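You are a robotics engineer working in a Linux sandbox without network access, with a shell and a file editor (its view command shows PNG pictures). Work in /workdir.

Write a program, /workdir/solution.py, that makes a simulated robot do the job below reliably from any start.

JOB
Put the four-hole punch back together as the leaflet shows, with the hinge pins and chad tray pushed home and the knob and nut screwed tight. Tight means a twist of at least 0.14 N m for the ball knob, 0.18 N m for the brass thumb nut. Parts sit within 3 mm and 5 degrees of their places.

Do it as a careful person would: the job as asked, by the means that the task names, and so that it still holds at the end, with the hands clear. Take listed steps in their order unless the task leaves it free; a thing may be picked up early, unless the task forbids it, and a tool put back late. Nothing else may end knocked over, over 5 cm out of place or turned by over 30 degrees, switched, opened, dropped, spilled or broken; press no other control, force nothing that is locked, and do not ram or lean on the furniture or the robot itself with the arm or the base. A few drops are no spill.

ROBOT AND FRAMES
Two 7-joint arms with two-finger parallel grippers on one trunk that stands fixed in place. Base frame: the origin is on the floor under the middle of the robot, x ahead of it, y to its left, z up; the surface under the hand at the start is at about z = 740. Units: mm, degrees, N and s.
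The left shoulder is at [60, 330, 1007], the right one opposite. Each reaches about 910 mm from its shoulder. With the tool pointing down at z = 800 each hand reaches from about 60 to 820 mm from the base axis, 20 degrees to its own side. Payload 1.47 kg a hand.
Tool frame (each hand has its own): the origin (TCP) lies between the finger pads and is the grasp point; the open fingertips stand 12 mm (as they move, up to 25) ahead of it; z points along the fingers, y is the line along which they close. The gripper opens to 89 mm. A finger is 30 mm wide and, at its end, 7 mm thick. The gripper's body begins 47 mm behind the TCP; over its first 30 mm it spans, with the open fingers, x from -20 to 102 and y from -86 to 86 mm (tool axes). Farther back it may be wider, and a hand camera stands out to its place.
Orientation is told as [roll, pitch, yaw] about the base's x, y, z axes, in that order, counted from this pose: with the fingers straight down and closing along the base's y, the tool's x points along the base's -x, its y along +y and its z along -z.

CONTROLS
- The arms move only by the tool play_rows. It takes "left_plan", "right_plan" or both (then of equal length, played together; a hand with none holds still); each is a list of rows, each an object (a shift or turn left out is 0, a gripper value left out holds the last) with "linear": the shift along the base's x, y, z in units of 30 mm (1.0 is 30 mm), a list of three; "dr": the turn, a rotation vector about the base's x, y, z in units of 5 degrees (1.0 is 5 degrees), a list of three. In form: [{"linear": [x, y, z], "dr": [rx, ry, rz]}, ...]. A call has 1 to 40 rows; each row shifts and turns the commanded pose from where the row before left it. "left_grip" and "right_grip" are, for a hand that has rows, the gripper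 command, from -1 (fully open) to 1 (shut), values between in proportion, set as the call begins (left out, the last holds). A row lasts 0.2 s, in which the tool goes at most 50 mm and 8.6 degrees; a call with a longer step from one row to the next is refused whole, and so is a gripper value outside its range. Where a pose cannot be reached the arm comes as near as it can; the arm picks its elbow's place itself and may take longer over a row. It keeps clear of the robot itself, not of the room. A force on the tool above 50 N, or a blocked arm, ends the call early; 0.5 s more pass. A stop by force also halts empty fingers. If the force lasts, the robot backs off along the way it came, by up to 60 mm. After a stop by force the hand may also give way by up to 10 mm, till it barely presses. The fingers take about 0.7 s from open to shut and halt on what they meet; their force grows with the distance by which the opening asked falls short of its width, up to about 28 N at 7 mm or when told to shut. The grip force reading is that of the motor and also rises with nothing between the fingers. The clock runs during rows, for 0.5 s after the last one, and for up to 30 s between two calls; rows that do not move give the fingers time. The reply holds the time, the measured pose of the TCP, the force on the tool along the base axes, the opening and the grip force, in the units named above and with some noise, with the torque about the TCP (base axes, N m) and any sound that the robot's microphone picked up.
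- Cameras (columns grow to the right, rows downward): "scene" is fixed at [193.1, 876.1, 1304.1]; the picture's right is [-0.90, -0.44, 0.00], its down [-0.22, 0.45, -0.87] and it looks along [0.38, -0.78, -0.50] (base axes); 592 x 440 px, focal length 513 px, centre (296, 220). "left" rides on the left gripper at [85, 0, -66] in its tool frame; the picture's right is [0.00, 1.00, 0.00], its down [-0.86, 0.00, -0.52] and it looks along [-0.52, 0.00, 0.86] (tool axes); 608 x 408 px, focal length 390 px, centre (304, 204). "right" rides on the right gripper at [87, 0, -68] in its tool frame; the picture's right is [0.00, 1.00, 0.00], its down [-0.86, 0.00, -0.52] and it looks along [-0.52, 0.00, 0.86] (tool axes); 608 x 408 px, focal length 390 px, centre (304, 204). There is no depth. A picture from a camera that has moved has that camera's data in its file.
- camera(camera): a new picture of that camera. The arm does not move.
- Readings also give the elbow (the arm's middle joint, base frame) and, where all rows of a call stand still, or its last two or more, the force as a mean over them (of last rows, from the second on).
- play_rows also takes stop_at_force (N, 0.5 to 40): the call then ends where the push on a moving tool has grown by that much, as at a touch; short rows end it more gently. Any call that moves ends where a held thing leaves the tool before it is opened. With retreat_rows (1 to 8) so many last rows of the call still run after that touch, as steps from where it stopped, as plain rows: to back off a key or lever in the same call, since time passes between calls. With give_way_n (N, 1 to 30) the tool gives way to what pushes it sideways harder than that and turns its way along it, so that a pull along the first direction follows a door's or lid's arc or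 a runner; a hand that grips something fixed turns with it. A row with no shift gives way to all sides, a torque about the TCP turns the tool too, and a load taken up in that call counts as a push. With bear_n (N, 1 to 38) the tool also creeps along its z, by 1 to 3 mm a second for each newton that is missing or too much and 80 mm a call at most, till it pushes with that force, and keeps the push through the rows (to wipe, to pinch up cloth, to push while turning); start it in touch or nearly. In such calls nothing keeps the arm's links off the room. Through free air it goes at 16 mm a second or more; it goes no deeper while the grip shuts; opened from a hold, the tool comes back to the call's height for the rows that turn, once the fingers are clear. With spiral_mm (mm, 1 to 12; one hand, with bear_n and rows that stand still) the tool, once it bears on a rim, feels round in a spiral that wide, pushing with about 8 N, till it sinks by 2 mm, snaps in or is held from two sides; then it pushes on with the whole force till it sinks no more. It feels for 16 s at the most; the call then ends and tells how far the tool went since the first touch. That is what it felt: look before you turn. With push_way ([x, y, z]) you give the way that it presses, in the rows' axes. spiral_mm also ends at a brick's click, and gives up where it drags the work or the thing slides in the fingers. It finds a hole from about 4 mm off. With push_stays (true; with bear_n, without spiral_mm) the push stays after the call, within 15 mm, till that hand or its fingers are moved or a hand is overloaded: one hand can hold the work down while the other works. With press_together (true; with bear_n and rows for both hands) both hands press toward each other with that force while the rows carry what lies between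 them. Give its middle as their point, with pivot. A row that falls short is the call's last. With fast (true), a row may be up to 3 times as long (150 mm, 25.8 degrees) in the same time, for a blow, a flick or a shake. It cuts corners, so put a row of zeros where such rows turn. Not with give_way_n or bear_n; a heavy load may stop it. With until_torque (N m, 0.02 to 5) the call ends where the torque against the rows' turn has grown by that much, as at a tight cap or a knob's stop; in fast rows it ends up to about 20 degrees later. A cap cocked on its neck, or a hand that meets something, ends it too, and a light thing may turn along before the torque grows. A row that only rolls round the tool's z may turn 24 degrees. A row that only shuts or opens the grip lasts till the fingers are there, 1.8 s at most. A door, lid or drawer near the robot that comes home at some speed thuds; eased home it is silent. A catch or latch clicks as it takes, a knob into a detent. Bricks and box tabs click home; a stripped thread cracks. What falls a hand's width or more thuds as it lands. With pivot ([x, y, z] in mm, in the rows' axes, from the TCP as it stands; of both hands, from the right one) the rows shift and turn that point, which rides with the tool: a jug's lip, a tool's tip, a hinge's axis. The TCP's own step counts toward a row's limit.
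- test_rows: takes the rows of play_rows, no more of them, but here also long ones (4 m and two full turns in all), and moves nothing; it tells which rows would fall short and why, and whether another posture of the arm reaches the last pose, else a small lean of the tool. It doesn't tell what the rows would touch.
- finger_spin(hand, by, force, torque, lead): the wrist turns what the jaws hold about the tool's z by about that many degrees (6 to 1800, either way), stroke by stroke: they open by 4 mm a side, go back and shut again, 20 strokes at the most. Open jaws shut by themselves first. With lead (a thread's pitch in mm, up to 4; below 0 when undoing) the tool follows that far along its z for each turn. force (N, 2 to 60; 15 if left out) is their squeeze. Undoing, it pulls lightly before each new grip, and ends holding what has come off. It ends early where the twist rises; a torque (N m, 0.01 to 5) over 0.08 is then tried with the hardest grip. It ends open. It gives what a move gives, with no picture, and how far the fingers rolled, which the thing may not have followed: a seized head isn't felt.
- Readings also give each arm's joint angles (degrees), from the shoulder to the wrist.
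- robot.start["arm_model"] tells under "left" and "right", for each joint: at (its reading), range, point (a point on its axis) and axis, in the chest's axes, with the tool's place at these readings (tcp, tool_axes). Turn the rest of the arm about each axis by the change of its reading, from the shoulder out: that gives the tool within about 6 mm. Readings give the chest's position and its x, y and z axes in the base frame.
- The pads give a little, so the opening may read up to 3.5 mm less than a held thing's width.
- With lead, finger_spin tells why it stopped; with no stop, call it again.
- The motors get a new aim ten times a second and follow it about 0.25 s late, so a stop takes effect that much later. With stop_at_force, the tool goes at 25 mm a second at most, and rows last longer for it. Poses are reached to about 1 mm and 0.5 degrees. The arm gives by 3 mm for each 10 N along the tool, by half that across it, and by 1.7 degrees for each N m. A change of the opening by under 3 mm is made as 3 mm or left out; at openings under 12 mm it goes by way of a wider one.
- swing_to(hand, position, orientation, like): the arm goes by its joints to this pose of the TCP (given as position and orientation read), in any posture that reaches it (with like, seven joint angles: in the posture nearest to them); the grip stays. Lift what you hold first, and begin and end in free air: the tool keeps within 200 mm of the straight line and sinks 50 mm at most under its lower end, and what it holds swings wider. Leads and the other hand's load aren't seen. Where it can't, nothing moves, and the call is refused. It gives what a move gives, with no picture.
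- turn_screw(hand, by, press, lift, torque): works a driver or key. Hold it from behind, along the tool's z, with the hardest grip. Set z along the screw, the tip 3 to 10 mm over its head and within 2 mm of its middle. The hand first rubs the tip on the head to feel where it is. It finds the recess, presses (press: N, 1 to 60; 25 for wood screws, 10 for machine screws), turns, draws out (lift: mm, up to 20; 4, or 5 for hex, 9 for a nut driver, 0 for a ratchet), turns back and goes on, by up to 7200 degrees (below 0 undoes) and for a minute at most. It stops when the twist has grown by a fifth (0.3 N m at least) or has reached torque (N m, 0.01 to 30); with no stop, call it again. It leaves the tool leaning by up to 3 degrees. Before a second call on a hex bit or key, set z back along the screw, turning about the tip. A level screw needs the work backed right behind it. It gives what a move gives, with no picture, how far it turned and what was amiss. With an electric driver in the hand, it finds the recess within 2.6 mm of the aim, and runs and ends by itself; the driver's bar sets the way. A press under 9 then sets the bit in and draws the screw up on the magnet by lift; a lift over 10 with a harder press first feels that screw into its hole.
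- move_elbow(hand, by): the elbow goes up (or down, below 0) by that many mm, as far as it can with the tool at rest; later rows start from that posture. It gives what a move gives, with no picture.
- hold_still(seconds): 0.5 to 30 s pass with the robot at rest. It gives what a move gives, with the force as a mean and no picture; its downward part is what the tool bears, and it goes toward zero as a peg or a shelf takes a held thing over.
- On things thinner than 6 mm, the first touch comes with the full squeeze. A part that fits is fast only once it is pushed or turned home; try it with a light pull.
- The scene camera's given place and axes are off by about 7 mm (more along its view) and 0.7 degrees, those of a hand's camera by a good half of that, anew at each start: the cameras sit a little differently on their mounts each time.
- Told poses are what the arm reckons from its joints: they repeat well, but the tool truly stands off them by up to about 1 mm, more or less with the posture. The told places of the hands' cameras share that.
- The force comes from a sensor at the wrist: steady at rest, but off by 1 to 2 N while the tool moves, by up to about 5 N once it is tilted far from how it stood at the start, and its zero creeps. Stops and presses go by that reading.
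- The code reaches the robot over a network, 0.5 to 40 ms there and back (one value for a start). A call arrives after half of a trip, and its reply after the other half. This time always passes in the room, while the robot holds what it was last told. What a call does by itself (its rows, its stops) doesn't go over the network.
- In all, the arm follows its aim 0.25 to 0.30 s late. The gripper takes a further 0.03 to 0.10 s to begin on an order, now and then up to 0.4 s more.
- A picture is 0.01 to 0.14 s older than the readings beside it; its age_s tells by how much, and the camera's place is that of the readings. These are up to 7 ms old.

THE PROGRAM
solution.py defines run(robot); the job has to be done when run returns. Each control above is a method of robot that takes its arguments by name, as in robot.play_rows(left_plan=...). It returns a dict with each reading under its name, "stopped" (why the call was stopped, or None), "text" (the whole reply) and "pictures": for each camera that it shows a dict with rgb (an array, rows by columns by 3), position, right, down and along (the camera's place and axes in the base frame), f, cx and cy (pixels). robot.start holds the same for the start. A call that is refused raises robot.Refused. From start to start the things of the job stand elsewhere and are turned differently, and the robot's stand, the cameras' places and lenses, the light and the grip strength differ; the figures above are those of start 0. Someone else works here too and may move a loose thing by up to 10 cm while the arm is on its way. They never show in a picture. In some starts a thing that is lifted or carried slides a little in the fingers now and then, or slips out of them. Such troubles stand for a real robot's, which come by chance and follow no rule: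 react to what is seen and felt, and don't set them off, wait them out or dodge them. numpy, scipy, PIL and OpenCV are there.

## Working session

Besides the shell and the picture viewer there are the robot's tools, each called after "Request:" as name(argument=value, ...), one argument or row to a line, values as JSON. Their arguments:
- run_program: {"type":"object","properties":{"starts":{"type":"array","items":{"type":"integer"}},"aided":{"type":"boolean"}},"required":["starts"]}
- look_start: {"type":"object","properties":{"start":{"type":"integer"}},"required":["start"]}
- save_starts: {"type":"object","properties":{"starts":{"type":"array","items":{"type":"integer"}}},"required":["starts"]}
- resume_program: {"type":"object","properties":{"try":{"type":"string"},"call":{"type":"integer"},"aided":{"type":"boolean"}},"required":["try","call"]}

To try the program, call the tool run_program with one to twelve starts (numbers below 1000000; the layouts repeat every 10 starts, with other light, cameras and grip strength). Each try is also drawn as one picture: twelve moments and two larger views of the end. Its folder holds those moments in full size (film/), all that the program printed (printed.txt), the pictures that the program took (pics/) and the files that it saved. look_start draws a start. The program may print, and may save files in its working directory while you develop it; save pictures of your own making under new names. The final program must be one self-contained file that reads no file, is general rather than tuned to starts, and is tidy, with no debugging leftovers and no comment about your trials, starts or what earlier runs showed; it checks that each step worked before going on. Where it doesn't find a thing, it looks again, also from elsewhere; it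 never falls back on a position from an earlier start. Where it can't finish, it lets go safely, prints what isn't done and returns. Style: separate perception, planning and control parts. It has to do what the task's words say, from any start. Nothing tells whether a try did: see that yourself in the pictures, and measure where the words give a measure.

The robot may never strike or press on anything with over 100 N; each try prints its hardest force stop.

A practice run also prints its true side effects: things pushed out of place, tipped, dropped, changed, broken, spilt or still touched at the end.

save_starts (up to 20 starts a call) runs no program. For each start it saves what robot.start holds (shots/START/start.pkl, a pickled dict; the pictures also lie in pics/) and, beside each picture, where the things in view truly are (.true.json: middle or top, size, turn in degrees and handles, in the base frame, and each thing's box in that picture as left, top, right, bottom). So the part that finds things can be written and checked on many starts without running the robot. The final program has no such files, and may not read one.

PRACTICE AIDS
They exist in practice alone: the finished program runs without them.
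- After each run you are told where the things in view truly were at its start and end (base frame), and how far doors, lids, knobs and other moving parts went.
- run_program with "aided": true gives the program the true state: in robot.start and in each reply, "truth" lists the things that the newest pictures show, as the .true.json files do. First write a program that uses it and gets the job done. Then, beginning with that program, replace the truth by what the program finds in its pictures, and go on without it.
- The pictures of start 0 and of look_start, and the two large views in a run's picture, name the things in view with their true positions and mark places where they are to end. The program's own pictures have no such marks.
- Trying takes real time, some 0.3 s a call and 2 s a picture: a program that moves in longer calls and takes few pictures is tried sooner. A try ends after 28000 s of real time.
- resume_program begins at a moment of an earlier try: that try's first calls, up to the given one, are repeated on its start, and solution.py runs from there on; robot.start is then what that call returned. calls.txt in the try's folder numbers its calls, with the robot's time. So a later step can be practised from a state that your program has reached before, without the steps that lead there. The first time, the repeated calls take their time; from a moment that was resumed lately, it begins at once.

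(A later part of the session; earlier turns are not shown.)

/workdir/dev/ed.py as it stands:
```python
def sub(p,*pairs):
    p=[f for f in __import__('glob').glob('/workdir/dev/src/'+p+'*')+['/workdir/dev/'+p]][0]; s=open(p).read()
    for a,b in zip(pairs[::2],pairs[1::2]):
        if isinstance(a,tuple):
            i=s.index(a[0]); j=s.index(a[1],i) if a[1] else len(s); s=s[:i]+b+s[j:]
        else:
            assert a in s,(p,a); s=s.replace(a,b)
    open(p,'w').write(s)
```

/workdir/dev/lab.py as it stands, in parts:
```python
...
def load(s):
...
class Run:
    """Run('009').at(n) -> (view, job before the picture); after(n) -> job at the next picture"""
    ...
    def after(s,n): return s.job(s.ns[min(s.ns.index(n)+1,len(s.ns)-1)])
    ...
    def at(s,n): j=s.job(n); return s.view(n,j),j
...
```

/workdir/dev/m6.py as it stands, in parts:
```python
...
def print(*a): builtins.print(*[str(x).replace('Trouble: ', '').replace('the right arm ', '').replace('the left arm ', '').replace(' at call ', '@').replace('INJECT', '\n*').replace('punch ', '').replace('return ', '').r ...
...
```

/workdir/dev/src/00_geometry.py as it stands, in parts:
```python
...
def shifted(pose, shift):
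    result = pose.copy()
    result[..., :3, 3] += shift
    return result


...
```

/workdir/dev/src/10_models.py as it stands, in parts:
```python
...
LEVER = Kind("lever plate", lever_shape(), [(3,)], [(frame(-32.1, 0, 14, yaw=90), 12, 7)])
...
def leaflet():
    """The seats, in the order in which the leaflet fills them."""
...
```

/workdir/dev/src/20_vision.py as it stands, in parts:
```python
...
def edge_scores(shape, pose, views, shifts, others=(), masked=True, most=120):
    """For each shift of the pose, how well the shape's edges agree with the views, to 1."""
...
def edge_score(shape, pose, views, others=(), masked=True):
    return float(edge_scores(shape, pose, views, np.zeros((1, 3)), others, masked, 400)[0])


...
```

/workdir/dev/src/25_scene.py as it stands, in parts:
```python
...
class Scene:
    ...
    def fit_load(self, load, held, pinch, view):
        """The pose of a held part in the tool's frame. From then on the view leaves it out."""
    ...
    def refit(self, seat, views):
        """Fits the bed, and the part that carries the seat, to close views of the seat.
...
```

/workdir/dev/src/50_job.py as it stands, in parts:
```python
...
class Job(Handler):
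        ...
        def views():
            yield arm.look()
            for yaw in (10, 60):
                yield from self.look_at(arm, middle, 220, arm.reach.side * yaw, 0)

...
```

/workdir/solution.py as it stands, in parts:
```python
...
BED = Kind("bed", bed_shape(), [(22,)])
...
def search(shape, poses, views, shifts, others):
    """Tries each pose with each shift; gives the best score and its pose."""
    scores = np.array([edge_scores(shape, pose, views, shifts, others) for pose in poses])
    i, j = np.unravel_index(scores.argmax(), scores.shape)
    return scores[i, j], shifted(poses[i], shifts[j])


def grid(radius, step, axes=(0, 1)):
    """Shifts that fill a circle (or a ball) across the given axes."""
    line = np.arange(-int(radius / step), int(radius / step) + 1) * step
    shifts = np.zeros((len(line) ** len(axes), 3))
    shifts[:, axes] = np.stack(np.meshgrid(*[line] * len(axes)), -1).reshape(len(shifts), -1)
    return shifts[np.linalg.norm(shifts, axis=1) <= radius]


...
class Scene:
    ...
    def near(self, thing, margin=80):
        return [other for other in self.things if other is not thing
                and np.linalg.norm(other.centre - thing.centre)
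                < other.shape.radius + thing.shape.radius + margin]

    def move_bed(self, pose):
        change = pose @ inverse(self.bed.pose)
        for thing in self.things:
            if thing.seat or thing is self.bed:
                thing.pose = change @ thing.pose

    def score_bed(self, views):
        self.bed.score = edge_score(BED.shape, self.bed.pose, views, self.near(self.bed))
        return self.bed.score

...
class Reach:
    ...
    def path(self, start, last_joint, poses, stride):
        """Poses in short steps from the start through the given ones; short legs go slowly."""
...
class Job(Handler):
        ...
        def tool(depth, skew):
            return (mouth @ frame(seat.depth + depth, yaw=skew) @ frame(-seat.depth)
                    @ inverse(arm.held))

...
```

View /workdir/pics/m.png

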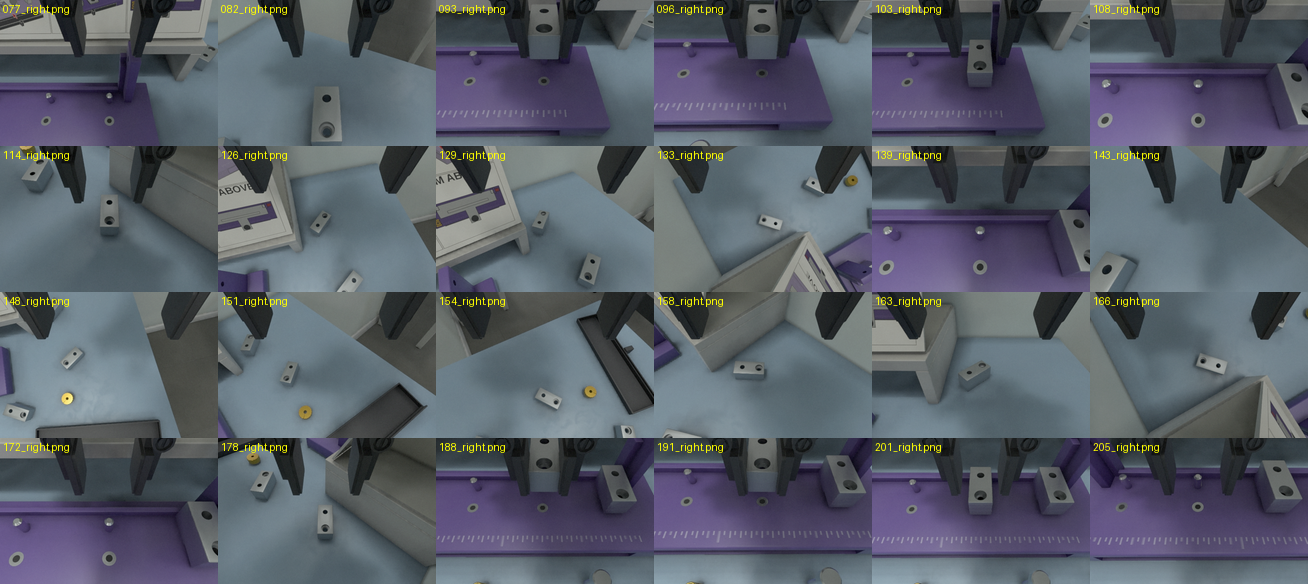

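```bash
cd /workdir; ls runs/041_start164/pics/*.png | sed -n "46,140p" > /tmp/l.txt; python dev/mont.py -c 12 -s 0.2 -r -g 0.7 $(cat /tmp/l.txt)
```

```text
(no output)
```

View /workdir/pics/m.png

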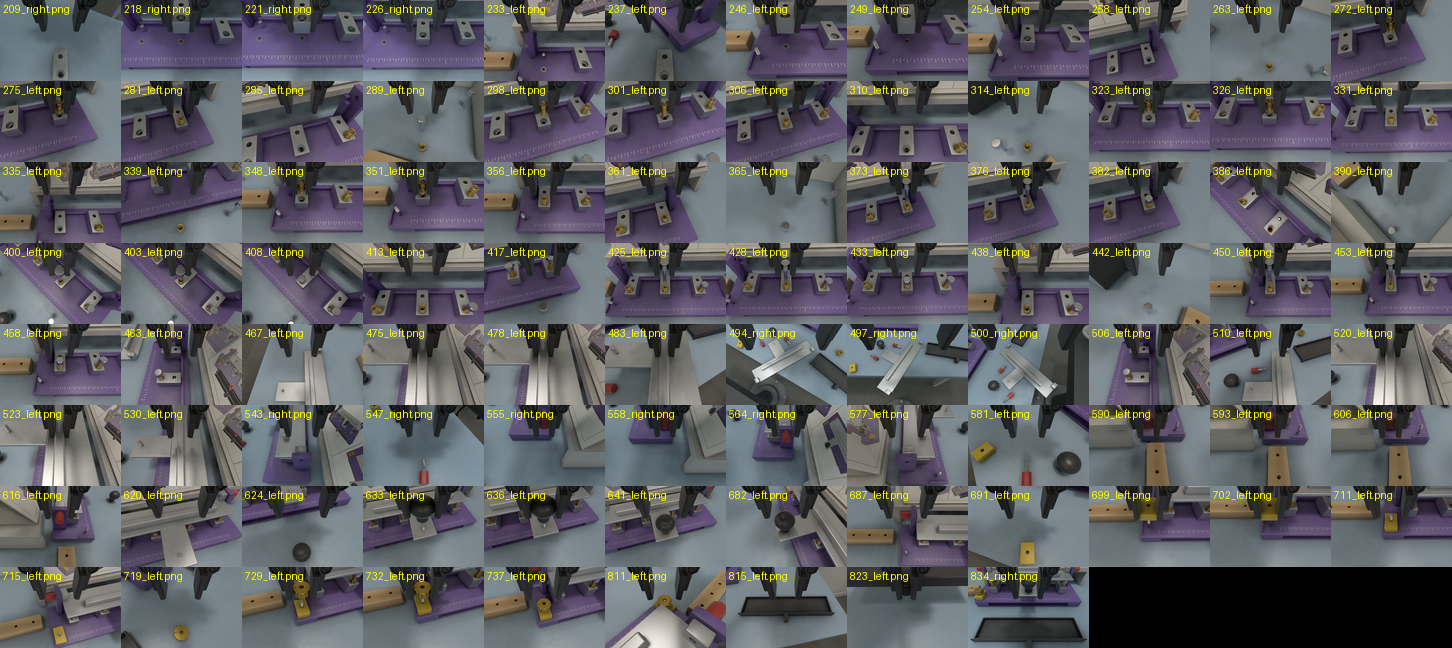

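```bash
cd /workdir; sed -n 1005,1045p solution.py; grep -n "def evidence" -B3 -A14 solution.py; grep -n "def score_bed" -A12 solution.py; grep -n "def match\|def score" -A28 solution.py | sed -n 1,90p
```

```text
    def __init__(self, bed):
        self.bed, self.table = bed, bed.pose[2, 3]
        self.anchor = bed.pose  # the bed's pose as seen from all round; close fits start there
        self.things = [bed]
        self.table_outline, self.fences = None, []
        self.mirages = []  # where a part seemed to be in the present step, but was not got
        self.hunches = []  # finds of the present step that were too faint to be taken in
        self.wall = bed.pose @ frame(STAND_DEPTH)  # a cautious guess, till the table is mapped

    def begin_step(self):
        self.mirages, self.hunches = [], []
        self.move_bed(self.anchor)

    def loose(self, kind):
        return [thing for thing in self.things if thing.kind is kind and thing.rest]

    def surplus(self, kind):
        """How many more things of the kind are known than there are."""
        known, needed = ([each.kind for each in group] for group in (self.things, leaflet()))
        return known.count(kind) - max(needed.count(kind), 1)

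    def missing(self, kinds=SMALL_KINDS):
        return [kind for kind in kinds if self.surplus(kind) < 0]

    def near(self, thing, margin=80):
        return [other for other in self.things if other is not thing
                and np.linalg.norm(other.centre - thing.centre)
                < other.shape.radius + thing.shape.radius + margin]

    def move_bed(self, pose):
        change = pose @ inverse(self.bed.pose)
        for thing in self.things:
            if thing.seat or thing is self.bed:
                thing.pose = change @ thing.pose

    def score_bed(self, views):
        self.bed.score = edge_score(BED.shape, self.bed.pose, views, self.near(self.bed))
        return self.bed.score

    def follow_bed(self, views):
837-        return self.rest in self.kind.rests[:1]
838-
839-    @property
840:    def evidence(self):
841-        """By how much its edges show better than they do by chance. A pin's are faint."""
842-        return self.score - (0.22 if self.kind is PIN else 0.35)
843-
844-    @property
845-    def credit(self):
846-        """How far it is to be believed, against others of its kind."""
847-        return self.score + 0.15 * self.usual
848-
849-    def lookalikes(self):
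850-        """The other poses, each with its rest, that give much the same footprint."""
851-        return [(self.spot @ frame(yaw=yaw) @ rest.pose, rest) for rest in self.kind.rests
852-                for yaw in ((0,) if rest.round else (0, 180))
853-                if abs(rest.size - self.rest.size) < 2 and (yaw or rest is not self.rest)
854-                and self.kind not in (SPRING, STOP)]
1041:    def score_bed(self, views):
1042-        self.bed.score = edge_score(BED.shape, self.bed.pose, views, self.near(self.bed))
1043-        return self.bed.score
1044-
1045-    def follow_bed(self, views):
1046-        """Finds the bed anew, if the views show it better somewhere else."""
1047-        self.move_bed(self.anchor)
1048-        before = self.score_bed(views)
1049-        doubted = before < 0.45 and max(map(self.bed.shown, views)) > 0.5
1050-        rough = spot_bed(views, self.table) if doubted else None
1051-        if rough is not None:
1052-            rough[2, 3] = self.table
1053-            poses = [rough @ frame(yaw=yaw) for yaw in np.arange(-7, 7.1, 0.5)]
1041:    def score_bed(self, views):
1042-        self.bed.score = edge_score(BED.shape, self.bed.pose, views, self.near(self.bed))
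1043-        return self.bed.score
1044-
1045-    def follow_bed(self, views):
1046-        """Finds the bed anew, if the views show it better somewhere else."""
1047-        self.move_bed(self.anchor)
1048-        before = self.score_bed(views)
1049-        doubted = before < 0.45 and max(map(self.bed.shown, views)) > 0.5
1050-        rough = spot_bed(views, self.table) if doubted else None
1051-        if rough is not None:
1052-            rough[2, 3] = self.table
1053-            poses = [rough @ frame(yaw=yaw) for yaw in np.arange(-7, 7.1, 0.5)]
1054-            pose = search(BED.shape, poses, views, grid(32, 1.5), ())[1]
1055-            self.move_bed(fit(BED.shape, pose, views, (5, 5, 0, 0, 0, 8)))
1056-            if self.score_bed(views) > max(before + 0.15, 0.45):
1057-                self.anchor = self.bed.pose
1058-            self.move_bed(self.anchor)
1059-
1060-    def fitted(self, seat_name):
1061-        """The part in that seat, or None."""
1062-        return next((thing for thing in self.things if thing.seat == seat_name), None)
1063-
1064-    def pose_of(self, seat):
1065-        return (self.fitted(seat.base) if seat.base else self.bed).pose @ seat.place
1066-
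1067-    def put_in(self, thing, seat, left_out=0):
1068-        thing.pose = shifted(self.pose_of(seat), -left_out * self.bed.pose[:3, :3] @ seat.way)
1069-        thing.seat, thing.rest = seat.name, None
```

```bash
cd /workdir; python dev/mont.py -c 2 -s 0.9 -r -g 0.7 runs/041_start164/pics/{463,478,506,523}_left.png
```

```text
(no output)
```

View /workdir/pics/m.png

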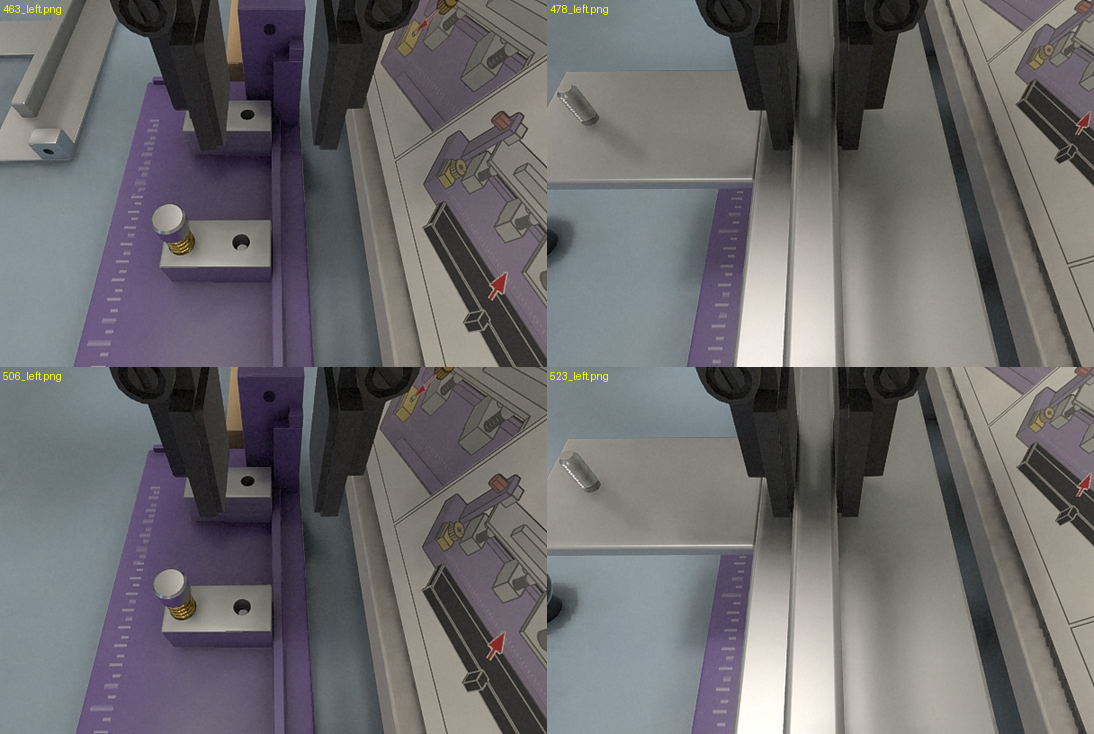

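```bash
cd /workdir; grep -n "def refit" -A32 solution.py; grep -n "def edge_score" -A25 solution.py; grep -n "def fit(" -A45 solution.py; cat dev/lab.py | head -70; ls runs/040_start150
```

```text
1179:    def refit(self, seat, views):
1180-        """Fits the bed, and the part that carries the seat, to close views of the seat.
1181-
1182-        A large load hides too much of the bed for that.
1183-        """
1184-        self.move_bed(self.anchor)
1185-        if not seat.kind.large:
1186-            self.move_bed(fit(BED.shape, self.bed.pose, views, (1, 1, 1, 0, 0, 0.2),
1187-                              self.near(self.bed), frame(*self.pose_of(seat)[:3, 3])))
1188-        self.score_bed(views[-1:])
1189-        if seat.base:
1190-            base = self.fitted(seat.base)
1191-            pivot, play = PLAY[base.kind]
1192-            base.pose = fit(base.shape, base.pose, views, play, self.near(base), base.pose @ pivot)
1193-
1194-    def shortfall(self, seat, views):
1195-        """How far the views show the seat's part to stand out, and how clearly they show it."""
1196-        part, way = self.fitted(seat.name), self.bed.pose[:3, :3] @ seat.way
1197-        across = grid(1.2, 0.8, tuple(np.flatnonzero(seat.way == 0))) @ self.bed.pose[:3, :3].T
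1198-        shifts = np.vstack([across - out * way for out in np.arange(-1, seat.depth + 3, 0.5)])
1199-        home = self.pose_of(seat)
1200-        score, pose = search(part.shape, [home], views, shifts, self.near(part))
1201-        return (home - pose)[:3, 3] @ way, score
1202-
1203-    def shows_fitted(self, seat, view, proud, least):
1204-        """Whether the view shows the part in its seat, standing out by about so much at most.
1205-
1206-        A punch pin is grey on grey, so it is known by the top of its spring being hidden.
1207-        """
1208-        if seat.kind is not PIN:
1209-            out, score = self.shortfall(seat, [view])
1210-            return out < proud + 3.1 and score > least
1211-        spring = self.fitted(seat.name.replace(PIN.name, SPRING.name))
766:def edge_scores(shape, pose, views, shifts, others=(), masked=True, most=120):
767-    """For each shift of the pose, how well the shape's edges agree with the views, to 1."""
768-    total, count = np.zeros(len(shifts)), 0
769-    for view in views:
770-        points, _, normals = visible_edges(shape, pose, view, others, masked)
771-        if len(points):
772-            stride = 1 + len(points) // most
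773-            pixels = view.project(carry(pose, points[::stride]) + shifts[:, None])
774-            image = {SPRING.shape: "blurred_coils", PIN.shape: "matte"}.get(shape, "channels")
775-            agreement = sample(view.directions(image), pixels) * doubled(normals[::stride])
776-            total += agreement.sum(2).mean(1) * len(points)
777-            count += len(points)
778-    return total / (count + 8)
779-
780-
781:def edge_score(shape, pose, views, others=(), masked=True):
782-    return float(edge_scores(shape, pose, views, np.zeros((1, 3)), others, masked, 400)[0])
783-
784-
785-def support(shape, pose, view, others):
786-    """The length of the shape's edges that show in the view, less a part of those that don't.
787-
788-    Edges that lie on one another in the picture count once.
789-    """
790-    _, pixels, normals = visible_edges(shape, pose, view, others)
791-    if not len(pixels):
792-        return 0.0
793-    image = view.directions("matte" if shape is PIN.shape else "channels")
794-    agreement = sample(image, pixels + np.arange(-2, 3)[:, None, None] * normals) * doubled(normals)
795-    apart = np.linalg.norm(pixels - pixels[:, None], axis=2) / view.scale(pose[:3, 3])
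796-    return (agreement.sum(2).max(0) - 0.35) @ (3 / np.exp(-apart ** 2 / 2.9).sum(1))
797-
798-
799-def search(shape, poses, views, shifts, others):
800-    """Tries each pose with each shift; gives the best score and its pose."""
801-    scores = np.array([edge_scores(shape, pose, views, shifts, others) for pose in poses])
802-    i, j = np.unravel_index(scores.argmax(), scores.shape)
803-    return scores[i, j], shifted(poses[i], shifts[j])
804-
805-
806-def grid(radius, step, axes=(0, 1)):
720:def fit(shape, pose, views, spread, others=(), axes=None, reaches=(4, 3, 2, 1.5)):
721-    """Moves the pose onto the edges in the views.
722-
723-    `spread` tells how far it may be off in shift and turn, about `axes` (by default
724-    the base's axes, set in the shape's middle).
725-    """
726-    axes = frame(*carry(pose, shape.centre)) if axes is None else axes
727-    local, values = inverse(axes) @ pose, np.zeros(6)
728-    for reach in reaches:
729-        matches = [Matches(shape, pose, view, reach, others) for view in views]
730-        values = solve(
731-            lambda v: np.concatenate([m.errors(axes @ frame(*v) @ local) for m in matches]),
732-            np.concatenate([m.weights for m in matches]), values, spread, 0.7 * reach)
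733-        pose = axes @ frame(*values) @ local
734-    return pose
735-
736-
737-def calibrate(views, shape, pose):
738-    """Corrects the cameras' mounts from views of one thing and of the fingers.
739-
740-    Gives the thing's pose.
741-    """
742-    cameras = list({view.camera: None for view in views})
743-    tips = [fingertips_shape(view.opening) for view in views]
744-    spread = [10, 10, 10, 0, 0, 5] + [3, 3, 6, 0.5, 0.5, 0.5] * len(cameras)
745-    first_view = len(spread)
746-    spread += [0.25] * 3 * len(views)
747-
748-    def poses(values):
749-        for camera, correction in zip(cameras, values[6:first_view].reshape(-1, 6)):
750-            camera.correction = frame(*correction)
751-        thing = pose @ frame(*values[:6])
752-        return ([shifted(thing, play) for play in values[first_view:].reshape(-1, 3)]
753-                + [view.tool for view in views])
754-
755-    values = np.zeros(len(spread))
756-    for reach in (40, 28, 18, 12, 8, 6, 4, 3, 2, 1.5):
757-        matches = [Matches(shape, at, view, reach) for view, at in zip(views, poses(values))]
758-        matches += [Matches(t, v.tool, v, reach + 1, masked=False) for t, v in zip(tips, views)]
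759-        weights = [m.weights * (1 if i < len(views) else 0.1) for i, m in enumerate(matches)]
760-        values = solve(lambda v: np.concatenate([m.errors(at) for m, at in zip(matches, poses(v))]),
761-                       np.concatenate(weights), values, spread, 0.7 * reach)
762-    poses(values)
763-    return pose @ frame(*values[:6])
764-
765-
import sys,pickle,glob,time,os
for f in sorted(glob.glob('/workdir/dev/src/*.py')): exec(compile(open(f).read(),f,'exec'))
from PIL import Image
np.set_printoptions(precision=2,suppress=True,linewidth=170)
def rundir(s): return sorted(glob.glob(f'/workdir/runs/*_start{s}'))[0] if isinstance(s,int) else '/workdir/runs/'+s
def load(s):
    d=rundir(s); L=pickle.load(open(d+'/log.pkl','rb')); C={}; V=[]
    for l in L:
        h=l['cam']; st=l['state']
        if h not in C: C[h]=Camera(l['pic'],frame(*st[h+'_position'],*st[h+'_orientation'])@TOOL_DOWN)
        v=View(l['pic'],C[h],st[h+'_width']); v.tag=l.get('tag'); v.hand=h; V.append(v)
    for i in ((5,15) if len(V)==20 else (28,36)): V[i].learn_table()
    S=pickle.load(open(d+'/start.pkl','rb')) if os.path.exists(d+'/start.pkl') else None
    return C,V,S
def true_bed(S):
    t=[t for t in S['truth'] if t['name']=='punch bed'][0]
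    return frame(*t['centre'][:2],t['foot_top_z'][0],yaw=t['yaw']+90)@frame(-5.5)
def tile(ims,cols,out='/workdir/pics/m.png'):
    cols=min(cols,len(ims))
    while len(ims)%cols: ims.append(ims[0]*0)
    Image.fromarray(np.vstack([np.hstack(ims[i:i+cols]) for i in range(0,len(ims),cols)])).save(out)
def overlay(items,size=300,cols=6,out='/workdir/pics/m.png',masked=True,gam=.7,pad=20):
    ims=[]
    for shape,pose,v in items:
        p,px,n=visible_edges(shape,pose,v,masked=masked)
        if not len(px): continue
        c=(px.min(0)+px.max(0))/2; s=size/(np.ptp(px,axis=0).max()+pad)
        M=np.array([[-s,0,size/2+s*c[0]],[0,-s,size/2+s*c[1]]])
        im=cv2.warpAffine((255*(v.rgb/255.)**gam).astype(np.uint8),M,(size,size),flags=cv2.INTER_CUBIC)
        for q in px@M[:,:2].T+M[:,2]: cv2.circle(im,(int(q[0]*8),int(q[1]*8)),5,(0,255,0),-1,cv2.LINE_AA,3)
        ims.append(im)
    tile(ims,cols,out)
def fitdims(name,make,dims,pose,views,spread=(9,9,0.01,0,0,9),ds=3,reaches=(6,5,4,3,2,2,1.5,1.5),per=0.15):
    keys=list(dims); d0=np.array([dims[k] for k in keys],float); n=len(keys); val=np.zeros(6+n+3*len(views))
    mk=lambda v:make(**dict(zip(keys,d0+v[6:6+n])))
    P=lambda v,i:shifted(frame(*pose[:3,3])@frame(*v[:6])@frame(*-pose[:3,3])@pose,v[6+n+3*i:9+n+3*i] if i is not None else 0)
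    from scipy.spatial import cKDTree
    for r in reaches:
        sh=mk(val); ms=[Matches(sh,P(val,i),v,r) for i,v in enumerate(views)]
        D=[]
        for k in range(n):
            v2=val.copy(); v2[6+k]+=1e-3; s2=mk(v2); t=cKDTree(s2.points)
            D.append([np.clip((s2.points[t.query(m.points)[1]]-m.points)/1e-3,-3,3) for m in ms])
        base=[m.points.copy() for m in ms]; v0=val.copy()
        def err(v):
            o=[]
            for i,m in enumerate(ms):
                m.points=base[i]+sum(D[k][i]*(v[6+k]-v0[6+k]) for k in range(n)); o.append(m.errors(P(v,i)))
            return np.concatenate(o)
        val=solve(err,np.concatenate([m.weights for m in ms]),val,np.r_[spread,[ds]*n,[per]*3*len(views)],.7*r)
    T=P(val,None); print(name,T[:3,3],round(bearing(T[:,0]),2),{k:round(float(x),2) for k,x in zip(keys,d0+val[6:6+n])},'res',np.median(abs(err(val))).round(2))
    fitdims.per=val[6+n:].reshape(-1,3); fitdims.dims=d0+val[6:6+n]
    return [(mk(val),P(val,i),v) for i,v in enumerate(views)]
def loadcal(s,f='cal1.pkl'):
    C,V,S=load(s); val=pickle.load(open('/workdir/dev/'+f,'rb'))[s]
    for k,c in enumerate(C.values()): c.correction=frame(*val[6+6*k:12+6*k])
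    return C,V,S,(true_bed(S) if S else np.eye(4))@frame(*val[:6])
class FakeArm:
    def __init__(s,n,cam):
        k=1 if n=='left' else -1; s.name=n; s.reach=Reach(np.array([60,330*k,1007.])); s.load=None; s.parked=True; s.aim=s.pose=tool_pose([330,k*480,1050],k*60); s.berth=s.aim; s.camera=cam; s.opening=89; s.last_joint=-140; s.reluctance=lambda t:0
def loadscene(s):
    C,V,S,bed=loadcal(s); T,o=pickle.load(open(f'/workdir/dev/scene{s}.pkl','rb')); K={k.name:k for k in LARGE_KINDS+SMALL_KINDS}
    th=[Thing(K[n],p,K[n].rests[r]) if n in K else Thing(Kind(n,Shape([Solid(r)],step=8),[]),p) for n,p,r in T]
    sc=Scene(th[0]); sc.things=th; sc.table_outline=o; sc.wall=sc.loose(STAND)[0].pose@frame(207); sc.fences=[t for t in th if not t.rest]
    return sc,Planner(sc,[FakeArm(n,C[n]) for n in('left','right')])
_src=open('/workdir/dev/debug.py').read(); N=[0]; KINDS={k.name:k for k in LARGE_KINDS+SMALL_KINDS}
exec(_src[_src.index('def restore'):_src.index('def wrap_method')]); exec(_src[_src.index('def six'):_src.index('KINDS =')])
class Run:
    """Run('009').at(n) -> (view, job before the picture); after(n) -> job at the next picture"""
    def __init__(s,name): s.dir=glob.glob(f'/workdir/runs/{name}*')[0]; s.L={l['n']:l for l in pickle.load(open(s.dir+'/views.pkl','rb'))}; s.ns=sorted(s.L)
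calls.txt
film
film.png
pics
printed.txt
solution.py
states.pkl
trace.txt
views.pkl
```

```bash
cd /workdir; sed -n 70,100p dev/lab.py; grep -n "refit" runs/040_start150/trace.txt | cut -c1-200 | sed -n 10,20p; grep -n "lever" runs/040_start150/trace.txt | cut -c1-160 | head -20; sed -n 806,815p solution.py
```

```text
    def __init__(s,name): s.dir=glob.glob(f'/workdir/runs/{name}*')[0]; s.L={l['n']:l for l in pickle.load(open(s.dir+'/views.pkl','rb'))}; s.ns=sorted(s.L)
    def job(s,n): return restore(None,s.L[n]['state'])
    def after(s,n): return s.job(s.ns[min(s.ns.index(n)+1,len(s.ns)-1)])
    def view(s,n,job=None):
        l=s.L[n]; job=job or s.job(s.ns[-1]); a=[a for a in job.arms if a.name==l['cam']][0]
        if not hasattr(s,'files'): s.files=sorted([f for f in glob.glob(s.dir+'/pics/*.png') if not os.path.basename(f).startswith('000')],key=lambda f:int(os.path.basename(f).split('_')[0]))
        v=View(dict(l['pic'],rgb=np.array(Image.open(s.files[s.ns.index(n)]).convert('RGB'))),a.camera,l['opening']); v.arm=a; v.truth=l['truth']; v.n=n; return v
    def at(s,n): j=s.job(n); return s.view(n,j),j
def crop(v,point,half,size=300,items=(),gam=.75):
    c=v.project(point); s=size/(2*half*v.scale(point)); M=np.array([[-s,0,size/2+s*c[0]],[0,-s,size/2+s*c[1]]])
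    im=cv2.warpAffine((255*(v.rgb/255.)**gam).astype(np.uint8),M,(size,size),flags=cv2.INTER_CUBIC)
    for k,(sh,p,*o) in enumerate(items):
        for q in visible_edges(sh,p,v,*o)[1]@M[:,:2].T+M[:,2]: cv2.circle(im,(int(q[0]*8),int(q[1]*8)),4,[(0,255,0),(255,0,0),(0,255,255)][k%3],-1,cv2.LINE_AA,3)
    cv2.putText(im,str(getattr(v,'n','')),(2,12),0,.4,(255,255,0)); return im
247:[306] refit [ 0.38 -0.11  0.19  0.    0.   -0.  ] 0.66
269:[330] refit [ 0.34 -0.1   0.07  0.    0.   -0.03] 0.69
293:[356] refit [-0.17 -0.46  0.43  0.    0.   -0.04] 0.54
314:[380] refit [-0. -0.  0.  0.  0. -0.] 0.64
345:[414] refit [ 0.5   1.14 -0.95  0.    0.   -0.06] 0.69
375:[447] refit [ 0.4  -0.94 -1.08  0.    0.    0.14] 0.54
398:[472] refit [ 0.54 -0.14 -0.38  0.    0.   -0.02] 0.77
468:[543] refit [-0.13 -0.21  0.11  0.    0.   -0.01] 0.65
490:[567] refit [ 0.4  -0.13 -0.19  0.    0.   -0.01] 0.67
299:[361] ===== lever plate
302:[365] pick lever plate [455.9  292.5  752.79] left 3.8 [ 0.    0.   88.75] [ 0.    0.   88.97] [ -0.   -32.1   31.88]
305:[369] confirms lever plate [-0.11  0.14  0.    0.    0.   -0.03] 0.8 True
322:[387] shortfall lever plate [-1.    0.61]
329:[395] short lever plate -0.3
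359:[428] short lever plate -0.2
def grid(radius, step, axes=(0, 1)):
    """Shifts that fill a circle (or a ball) across the given axes."""
    line = np.arange(-int(radius / step), int(radius / step) + 1) * step
    shifts = np.zeros((len(line) ** len(axes), 3))
    shifts[:, axes] = np.stack(np.meshgrid(*[line] * len(axes)), -1).reshape(len(shifts), -1)
    return shifts[np.linalg.norm(shifts, axis=1) <= radius]


# ======================================================================================
# Perception: the things on the table
```

```bash
cd /workdir/dev; cat > /tmp/t1.py <<'E'
from lab import *
import re
for name in sorted(glob.glob('/workdir/runs/039*')+glob.glob('/workdir/runs/040*')):
    R=Run(os.path.basename(name)); out=[]; lows=[]
    for l in open(name+'/trace.txt'):
        m=re.match(r'\[(\d+)\] refit \[(.*)\] (\S+)',l)
        if not m: continue
        n=int(m[1]); sc=float(m[3]); lows.append(sc)
        if np.abs(np.array(m[2].split(),float)).max()>0: continue
        n=max(k for k in R.ns if k<=n)
        j=R.after(n); v,j0=R.at(n); sc0=j0.scene; sc0.move_bed(sc0.anchor); arm=v.arm
        import inspect
        try: v.hide(arm.load.shape.solids, v.tool@arm.held)
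        except Exception as e: print(e)
        a=sc0.score_bed([v]); b,p=search(BED.shape,[sc0.anchor],[v],grid(2.5,0.5),sc0.near(sc0.bed))
        out.append((sc,round(a,2),round(float(b),2),(p-sc0.anchor)[:3,3].round(1)))
    print(name[-12:],out,'lowest',sorted(lows)[:3])
E
grep -n "def study_load" -A22 ../solution.py;  PYTHONPATH=. python /tmp/t1.py
```

```text
2349:    def study_load(self, arm):
2350-        """Finds how the load sits in the fingers; gives the view."""
2351-        view = arm.look()
2352-        arm.held = self.scene.fit_load(arm.load, arm.held, arm.grasp.pinch, view)
2353-        return view
2354-
2355-    def set_down(self, arm, pose, rest):
2356-        """Carries the load to that pose on the table, and leaves it there."""
2357-        arm.lift()
2358-        tool = pose @ inverse(arm.grasp.held)
2359-        self.approach(arm, shifted(tool, LIFT * UP))
2360-        self.focus = pose[:3, 3]
2361-        self.study_load(arm)
2362-        if self.planner.admits(arm, pose @ inverse(arm.held)):
2363-            tool = pose @ inverse(arm.held)
2364-            arm.move(shifted(tool, LIFT * UP), shifted(tool, 20 * UP))
2365-        depth = min(12, self.planner.headroom(tool, arm.opening) + 6)
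2366-        arm.feel(shifted(tool, -depth * UP), 4, 2.5)
2367-        thing = self.let_go(arm)
2368-        thing.pose, thing.rest = pose, rest
2369-        self.scene.things.append(thing)
2370-        self.withdraw(arm)
2371-Traceback (most recent call last):
  File "/tmp/t1.py", line 1, in <module>
    from lab import *
  File "/workdir/dev/lab.py", line 2, in <module>
    for f in sorted(glob.glob('/workdir/dev/src/*.py')): exec(compile(open(f).read(),f,'exec'))
                                                         ~~~~^^^^^^^^^^^^^^^^^^^^^^^^^^^^^^^^^^
  File "/workdir/dev/src/00_geometry.py", line 17, in <module>
    import cv2
ModuleNotFoundError: No module named 'cv2'
```

```bash
cd /workdir/dev; grep -n "def fit_load" -A32 ../solution.py; grep -n "def hide" -A6 ../solution.py; PYTHONPATH=$PYTHONPATH:. python /tmp/t1.py
```

```text
1158:    def fit_load(self, load, held, pinch, view):
1159-        """The pose of a held part in the tool's frame. From then on the view leaves it out."""
1160-        shape, load.pose = load.shape, view.tool @ held
1161-        others = self.near(load) + [obstacle(fingers(round(view.opening) + 2), view.tool)]
1162-        clear, view.clear = view.clear, np.ones_like(view.clear)
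1163-        pads = view.tool @ pinch
1164-        pose = fit(shape, load.pose, [view], (0.1, 0.3, 0.6, 0.1, 0.2, 0.1), others, pads)
1165-        slides, options = np.outer(np.arange(-12, 5, 0.6), UP), []
1166-        for pitch in range(-60, 61, 3):
1167-            swung = pads @ frame(pitch=pitch) @ inverse(pads) @ pose
1168-            score, slid = search(shape, [swung], [view], slides, others)
1169-            doubt = (0.1 + max(abs(pitch) - 20, 0) / 300) * (2 if load.kind is SPRING else 1)
1170-            options.append((score - doubt, doubt, slid))
1171-        _, doubt, slid = max(options, key=first)
1172-        slid = fit(shape, slid, [view], (0.3, 0.3, 1, 0.1, 2, 0.1), others, pads, (3, 2, 1.5))
1173-        gain = edge_score(shape, slid, [view], others) - edge_score(shape, pose, [view], others)
1174-        load.pose = slid if gain > doubt else pose
1175-        load.score = edge_score(shape, load.pose, [view], others)
1176-        view.clear = clear * (1 - cv2.dilate(view.cover(shape.solids, load.pose), disc(4)))
1177-        return inverse(view.tool) @ load.pose
1178-
1179-    def refit(self, seat, views):
1180-        """Fits the bed, and the part that carries the seat, to close views of the seat.
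1181-
1182-        A large load hides too much of the bed for that.
1183-        """
1184-        self.move_bed(self.anchor)
1185-        if not seat.kind.large:
1186-            self.move_bed(fit(BED.shape, self.bed.pose, views, (1, 1, 1, 0, 0, 0.2),
1187-                              self.near(self.bed), frame(*self.pose_of(seat)[:3, 3])))
1188-        self.score_bed(views[-1:])
1189-        if seat.base:
1190-            base = self.fitted(seat.base)
107:    def hides(self, points, eye, grow):
108-        """Which of the points the body, grown by so much, hides from the eye."""
109-        at_point = points @ self.planes[:, :3].T + self.planes[:, 3] - grow
110-        slope = self.planes[:, :3] @ eye + self.planes[:, 3] - grow - at_point
111-        crossing = -at_point / np.where(np.abs(slope) < 1e-9, 1e-9, slope)
112-        enter = np.where(slope < 0, crossing, 0.0).max(axis=1)
113-        leave = np.where(slope < 0, 1.0, crossing).min(axis=1)
--
174:    def hides(self, points, eye, grow):
175-        hidden = np.zeros(len(points), bool)
176-        for solid in self.solids:
177-            hidden |= solid.hides(points, eye, grow)
178-        return hidden
179-
180-    def gap(self, points, limit):
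039_start141 [] lowest [0.52, 0.6, 0.62]
039_start143 [] lowest [0.55, 0.65, 0.65]
039_start147 [] lowest [0.5, 0.52, 0.54]
'View' object has no attribute 'hide'
040_start150 [(0.64, 0.13, 0.14, array([ 0. , -1.5,  0. ]))] lowest [0.54, 0.54, 0.63]
'View' object has no attribute 'hide'
040_start152 [(0.61, 0.12, 0.12, array([ 0.5, -1.5,  0. ]))] lowest [0.51, 0.6, 0.61]
'View' object has no attribute 'hide'
040_start154 [(0.56, 0.13, 0.15, array([0.5, 2. , 0. ]))] lowest [0.53, 0.55, 0.56]
'View' object has no attribute 'hide'
040_start156 [(0.49, 0.11, 0.13, array([ 0.5, -2. ,  0. ]))] lowest [0.49, 0.51, 0.61]
'View' object has no attribute 'hide'
040_start158 [(0.7, 0.18, 0.18, array([0. , 2.5, 0. ]))] lowest [0.5, 0.62, 0.62]
'View' object has no attribute 'hide'
040_start159 [(0.65, 0.13, 0.13, array([0.5, 2. , 0. ]))] lowest [0.53, 0.59, 0.61]
```

```bash
cd /workdir/dev; sed -i 's/try: v.hide(.*/try: sc0.fit_load(arm.load, arm.held, arm.grasp.pinch, v)/' /tmp/t1.py; cat >> /tmp/t1.py <<'E'
    if out:
        for d in (0.5,1,1.5,2,4,8,20):
            sh=d*sc0.anchor[:3,0]
            print('  ',d,[(round(edge_score(BED.shape,shifted(sc0.anchor,k*sh),[v],sc0.near(sc0.bed)),2),round(float(search(BED.shape,[shifted(sc0.anchor,k*sh)],[v],grid(2.5,0.5),sc0.near(sc0.bed))[0]),2)) for k in (1,-1)],end='')
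        print()
E
PYTHONPATH=$PYTHONPATH:. python /tmp/t1.py
```

```text
039_start141 [] lowest [0.52, 0.6, 0.62]
039_start143 [] lowest [0.55, 0.65, 0.65]
039_start147 [] lowest [0.5, 0.52, 0.54]
040_start150 [(0.64, 0.64, 0.64, array([ 0., -2.,  0.]))] lowest [0.54, 0.54, 0.63]
   0.5 [(0.61, 0.64), (0.36, 0.64)]   1 [(0.33, 0.64), (0.1, 0.64)]   1.5 [(0.12, 0.64), (0.02, 0.64)]   2 [(0.05, 0.64), (0.0, 0.64)]   4 [(-0.01, 0.11), (0.02, 0.06)]   8 [(-0.0, 0.02), (0.05, 0.11)]   20 [(-0.01, 0.43), (0.02, 0.03)]
040_start152 [(0.61, 0.61, 0.64, array([0., 1., 0.]))] lowest [0.51, 0.6, 0.61]
   0.5 [(0.54, 0.64), (0.38, 0.64)]   1 [(0.28, 0.64), (0.11, 0.64)]   1.5 [(0.1, 0.63), (0.0, 0.64)]   2 [(0.03, 0.63), (-0.02, 0.64)]   4 [(-0.01, 0.09), (-0.02, 0.01)]   8 [(0.01, 0.03), (0.07, 0.07)]   20 [(0.26, 0.59), (-0.01, 0.03)]
040_start154 [(0.56, 0.56, 0.67, array([0.5, 0. , 0. ]))] lowest [0.53, 0.55, 0.56]
   0.5 [(0.67, 0.67), (0.27, 0.67)]   1 [(0.49, 0.67), (0.08, 0.67)]   1.5 [(0.22, 0.67), (0.03, 0.67)]   2 [(0.09, 0.67), (0.04, 0.67)]   4 [(-0.0, 0.2), (0.06, 0.08)]   8 [(-0.01, 0.02), (0.08, 0.13)]   20 [(-0.01, 0.02), (0.04, 0.05)]
040_start156 [(0.49, 0.49, 0.65, array([ 0.5, -0.5,  0. ]))] lowest [0.49, 0.51, 0.61]
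   0.5 [(0.64, 0.65), (0.19, 0.65)]   1 [(0.46, 0.65), (0.04, 0.65)]   1.5 [(0.19, 0.66), (0.01, 0.65)]   2 [(0.06, 0.66), (0.03, 0.64)]   4 [(-0.0, 0.18), (0.04, 0.09)]   8 [(-0.02, 0.03), (0.08, 0.1)]   20 [(-0.01, 0.37), (0.04, 0.04)]
040_start158 [(0.7, 0.7, 0.71, array([0. , 2.5, 0. ]))] lowest [0.5, 0.62, 0.62]
   0.5 [(0.65, 0.71), (0.47, 0.71)]   1 [(0.39, 0.71), (0.21, 0.71)]   1.5 [(0.17, 0.71), (0.07, 0.71)]   2 [(0.1, 0.71), (0.02, 0.71)]   4 [(0.0, 0.17), (0.03, 0.08)]   8 [(0.01, 0.03), (0.0, 0.08)]   20 [(-0.02, -0.01), (0.01, 0.06)]
040_start159 [(0.65, 0.65, 0.66, array([ 0. , -2.5,  0. ]))] lowest [0.53, 0.59, 0.61]
   0.5 [(0.59, 0.65), (0.47, 0.65)]   1 [(0.35, 0.65), (0.2, 0.65)]   1.5 [(0.15, 0.65), (0.06, 0.65)]   2 [(0.06, 0.65), (0.02, 0.65)]   4 [(-0.01, 0.15), (0.03, 0.09)]   8 [(0.01, 0.02), (0.09, 0.14)]   20 [(-0.07, -0.01), (0.01, 0.02)]
```

```bash
cd /workdir/dev; cat > /tmp/e.py <<'E'
from ed import sub
sub('25','''    def score_bed(self, views):
        self.bed.score = edge_score(BED.shape, self.bed.pose, views, self.near(self.bed))
''','''    def score_bed(self, views, slack=0):
        """How well the views show the bed where it is taken to be, give or take the slack."""
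        self.bed.score = edge_scores(BED.shape, self.bed.pose, views, grid(slack, 0.5),
                                     self.near(self.bed), most=400).max()
''','''        self.score_bed(views[-1:])
''','''        self.score_bed(views[-1:], 3 * seat.kind.large)
''')
E
PYTHONPATH=. python /tmp/e.py; cat > /tmp/t2.py <<'E'
from lab import *
import re
for name in sorted(glob.glob('/workdir/runs/040*'))[:3]:
    R=Run(os.path.basename(name)); out=[]
    for l in open(name+'/trace.txt'):
        m=re.match(r'\[(\d+)\] refit \[(.*)\] (\S+)',l)
        if not m or np.abs(np.array(m[2].split(),float)).max()>0: continue
        n=max(k for k in R.ns if k<=int(m[1])); v,j0=R.at(n); s=j0.scene; arm=v.arm
        s.fit_load(arm.load, arm.held, arm.grasp.pinch, v)
        seat=next(x for x in leaflet() if x.kind is LEVER); A=s.anchor
        for d in (0,1,-2,5):
            s.anchor=shifted(A,d*A[:3,0]); s.refit(seat,[v]); out.append((d,round(float(s.bed.score),2),round(float(s.score_bed([v])),2)))
    print(out)
E
PYTHONPATH=$PYTHONPATH:. python /tmp/t2.py; grep -n "large" src/10_models.py | head; cd ..; cat runs/041_start16{0,2,3}/printed.txt
```

```text
[(0, 0.64, 0.64), (1, 0.64, 0.33), (-2, 0.64, 0.0), (5, 0.05, -0.03)]
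[(0, 0.64, 0.61), (1, 0.64, 0.28), (-2, 0.64, -0.02), (5, 0.03, -0.02)]
[(0, 0.67, 0.56), (1, 0.67, 0.49), (-2, 0.67, 0.04), (5, 0.07, -0.02)]
148:        self.large = bool(shape.radius > 60)
Trouble: the fingers missed the punch head.
The punch is assembled.
Trouble: the left arm stopped in row 6 (left hand): the held thing left the tool; the commanded pose is now the measured one.
Trouble: the left arm stopped in row 4 (left hand): the held thing left the tool; the commanded pose is now the measured one.
Trouble: the fingers missed the lever plate.
Trouble: the left arm stopped in row 8 (left hand): the held thing left the tool; the commanded pose is now the measured one.
The punch is assembled.
Trouble: the left arm stopped in row 10 (left hand): the held thing left the tool; the commanded pose is now the measured one.
Trouble: the chad tray does not go in.
The punch is assembled.
```

```bash
cd /workdir; ls runs/041_start163/pics/*.png | tail -24 > /tmp/l.txt; python dev/mont.py -c 6 -s 0.36 -r -g 0.7 $(cat /tmp/l.txt); tail -110 runs/041_start163/calls.txt | awk '{printf "%s:%s:%s ", $1,$2,substr($4,1,4)}'
```

```text
702:1234.6:play 703:1236.3:play 704:1239.3:play 705:1239.4:test 706:1243.5:play 707:1243.6:test 708:1248.2:play 709:1248.2:came 710:1248.4:test 711:1250.8:play 712:1252.5:play 713:1253.7:play 714:1254.7:play 715:1256.0:play 716:1258.6:play 717:1259.5:play 718:1261.2:play 719:1262.2:play 720:1263.5:play 721:1264.5:play 722:1266.2:play 723:1267.2:play 724:1268.4:play 725:1269.4:play 726:1271.2:play 727:1272.2:play 728:1273.5:play 729:1274.5:play 730:1276.2:play 731:1277.2:play 732:1278.4:play 733:1279.3:play 734:1281.2:play 735:1282.2:play 736:1283.3:play 737:1285.0:play 738:1286.7:play 739:1287.0:test 740:1294.2:play 741:1294.2:came 742:1295.9:play 743:1298.6:play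 744:1299.6:play 745:1301.4:play 746:1301.5:test 747:1304.1:play 748:1305.5:play 749:1305.5:came 750:1305.7:test 751:1307.9:play 752:1307.9:came 753:1308.0:test 754:1311.0:play 755:1311.0:came 756:1313.6:play 757:1313.7:test 758:1316.2:play 759:1316.2:came 760:1316.4:test 761:1318.9:play 762:1320.7:play 763:1321.7:play 764:1322.8:play 765:1323.3:test 766:1330.9:play 767:1330.9:came 768:1332.7:play 769:1335.3:play 770:1336.3:play 771:1338.0:play 772:1341.2:play 773:1341.3:test 774:1343.5:play 775:1343.5:came 776:1343.7:test 777:1346.1:play 778:1347.8:play 779:1348.8:play 780:1349.8:play 781:1351.1:play 782:1353.7:play 783:1354.7:play 784:1357.0:play 785:1358.0:play 786:1360.2:play 787:1361.1:play 788:1362.5:play 789:1363.4:play 790:1363.4:test 791:1366.4:play 792:1367.3:play 793:1373.8:play 794:1375.6:play 795:1376.7:play 796:1378.0:test 797:1386.6:play 798:1389.3:play 799:1390.5:play 800:1397.2:play 801:1399.0:play 802:1400.6:play 803:1400.7:test 804:1406.7:play 805:1406.7:test 806:1409.7:play 807:1411.0:play 808:1417.8:play 809:1419.5:play 810:1419.6:test 811:1422.3:play 
```

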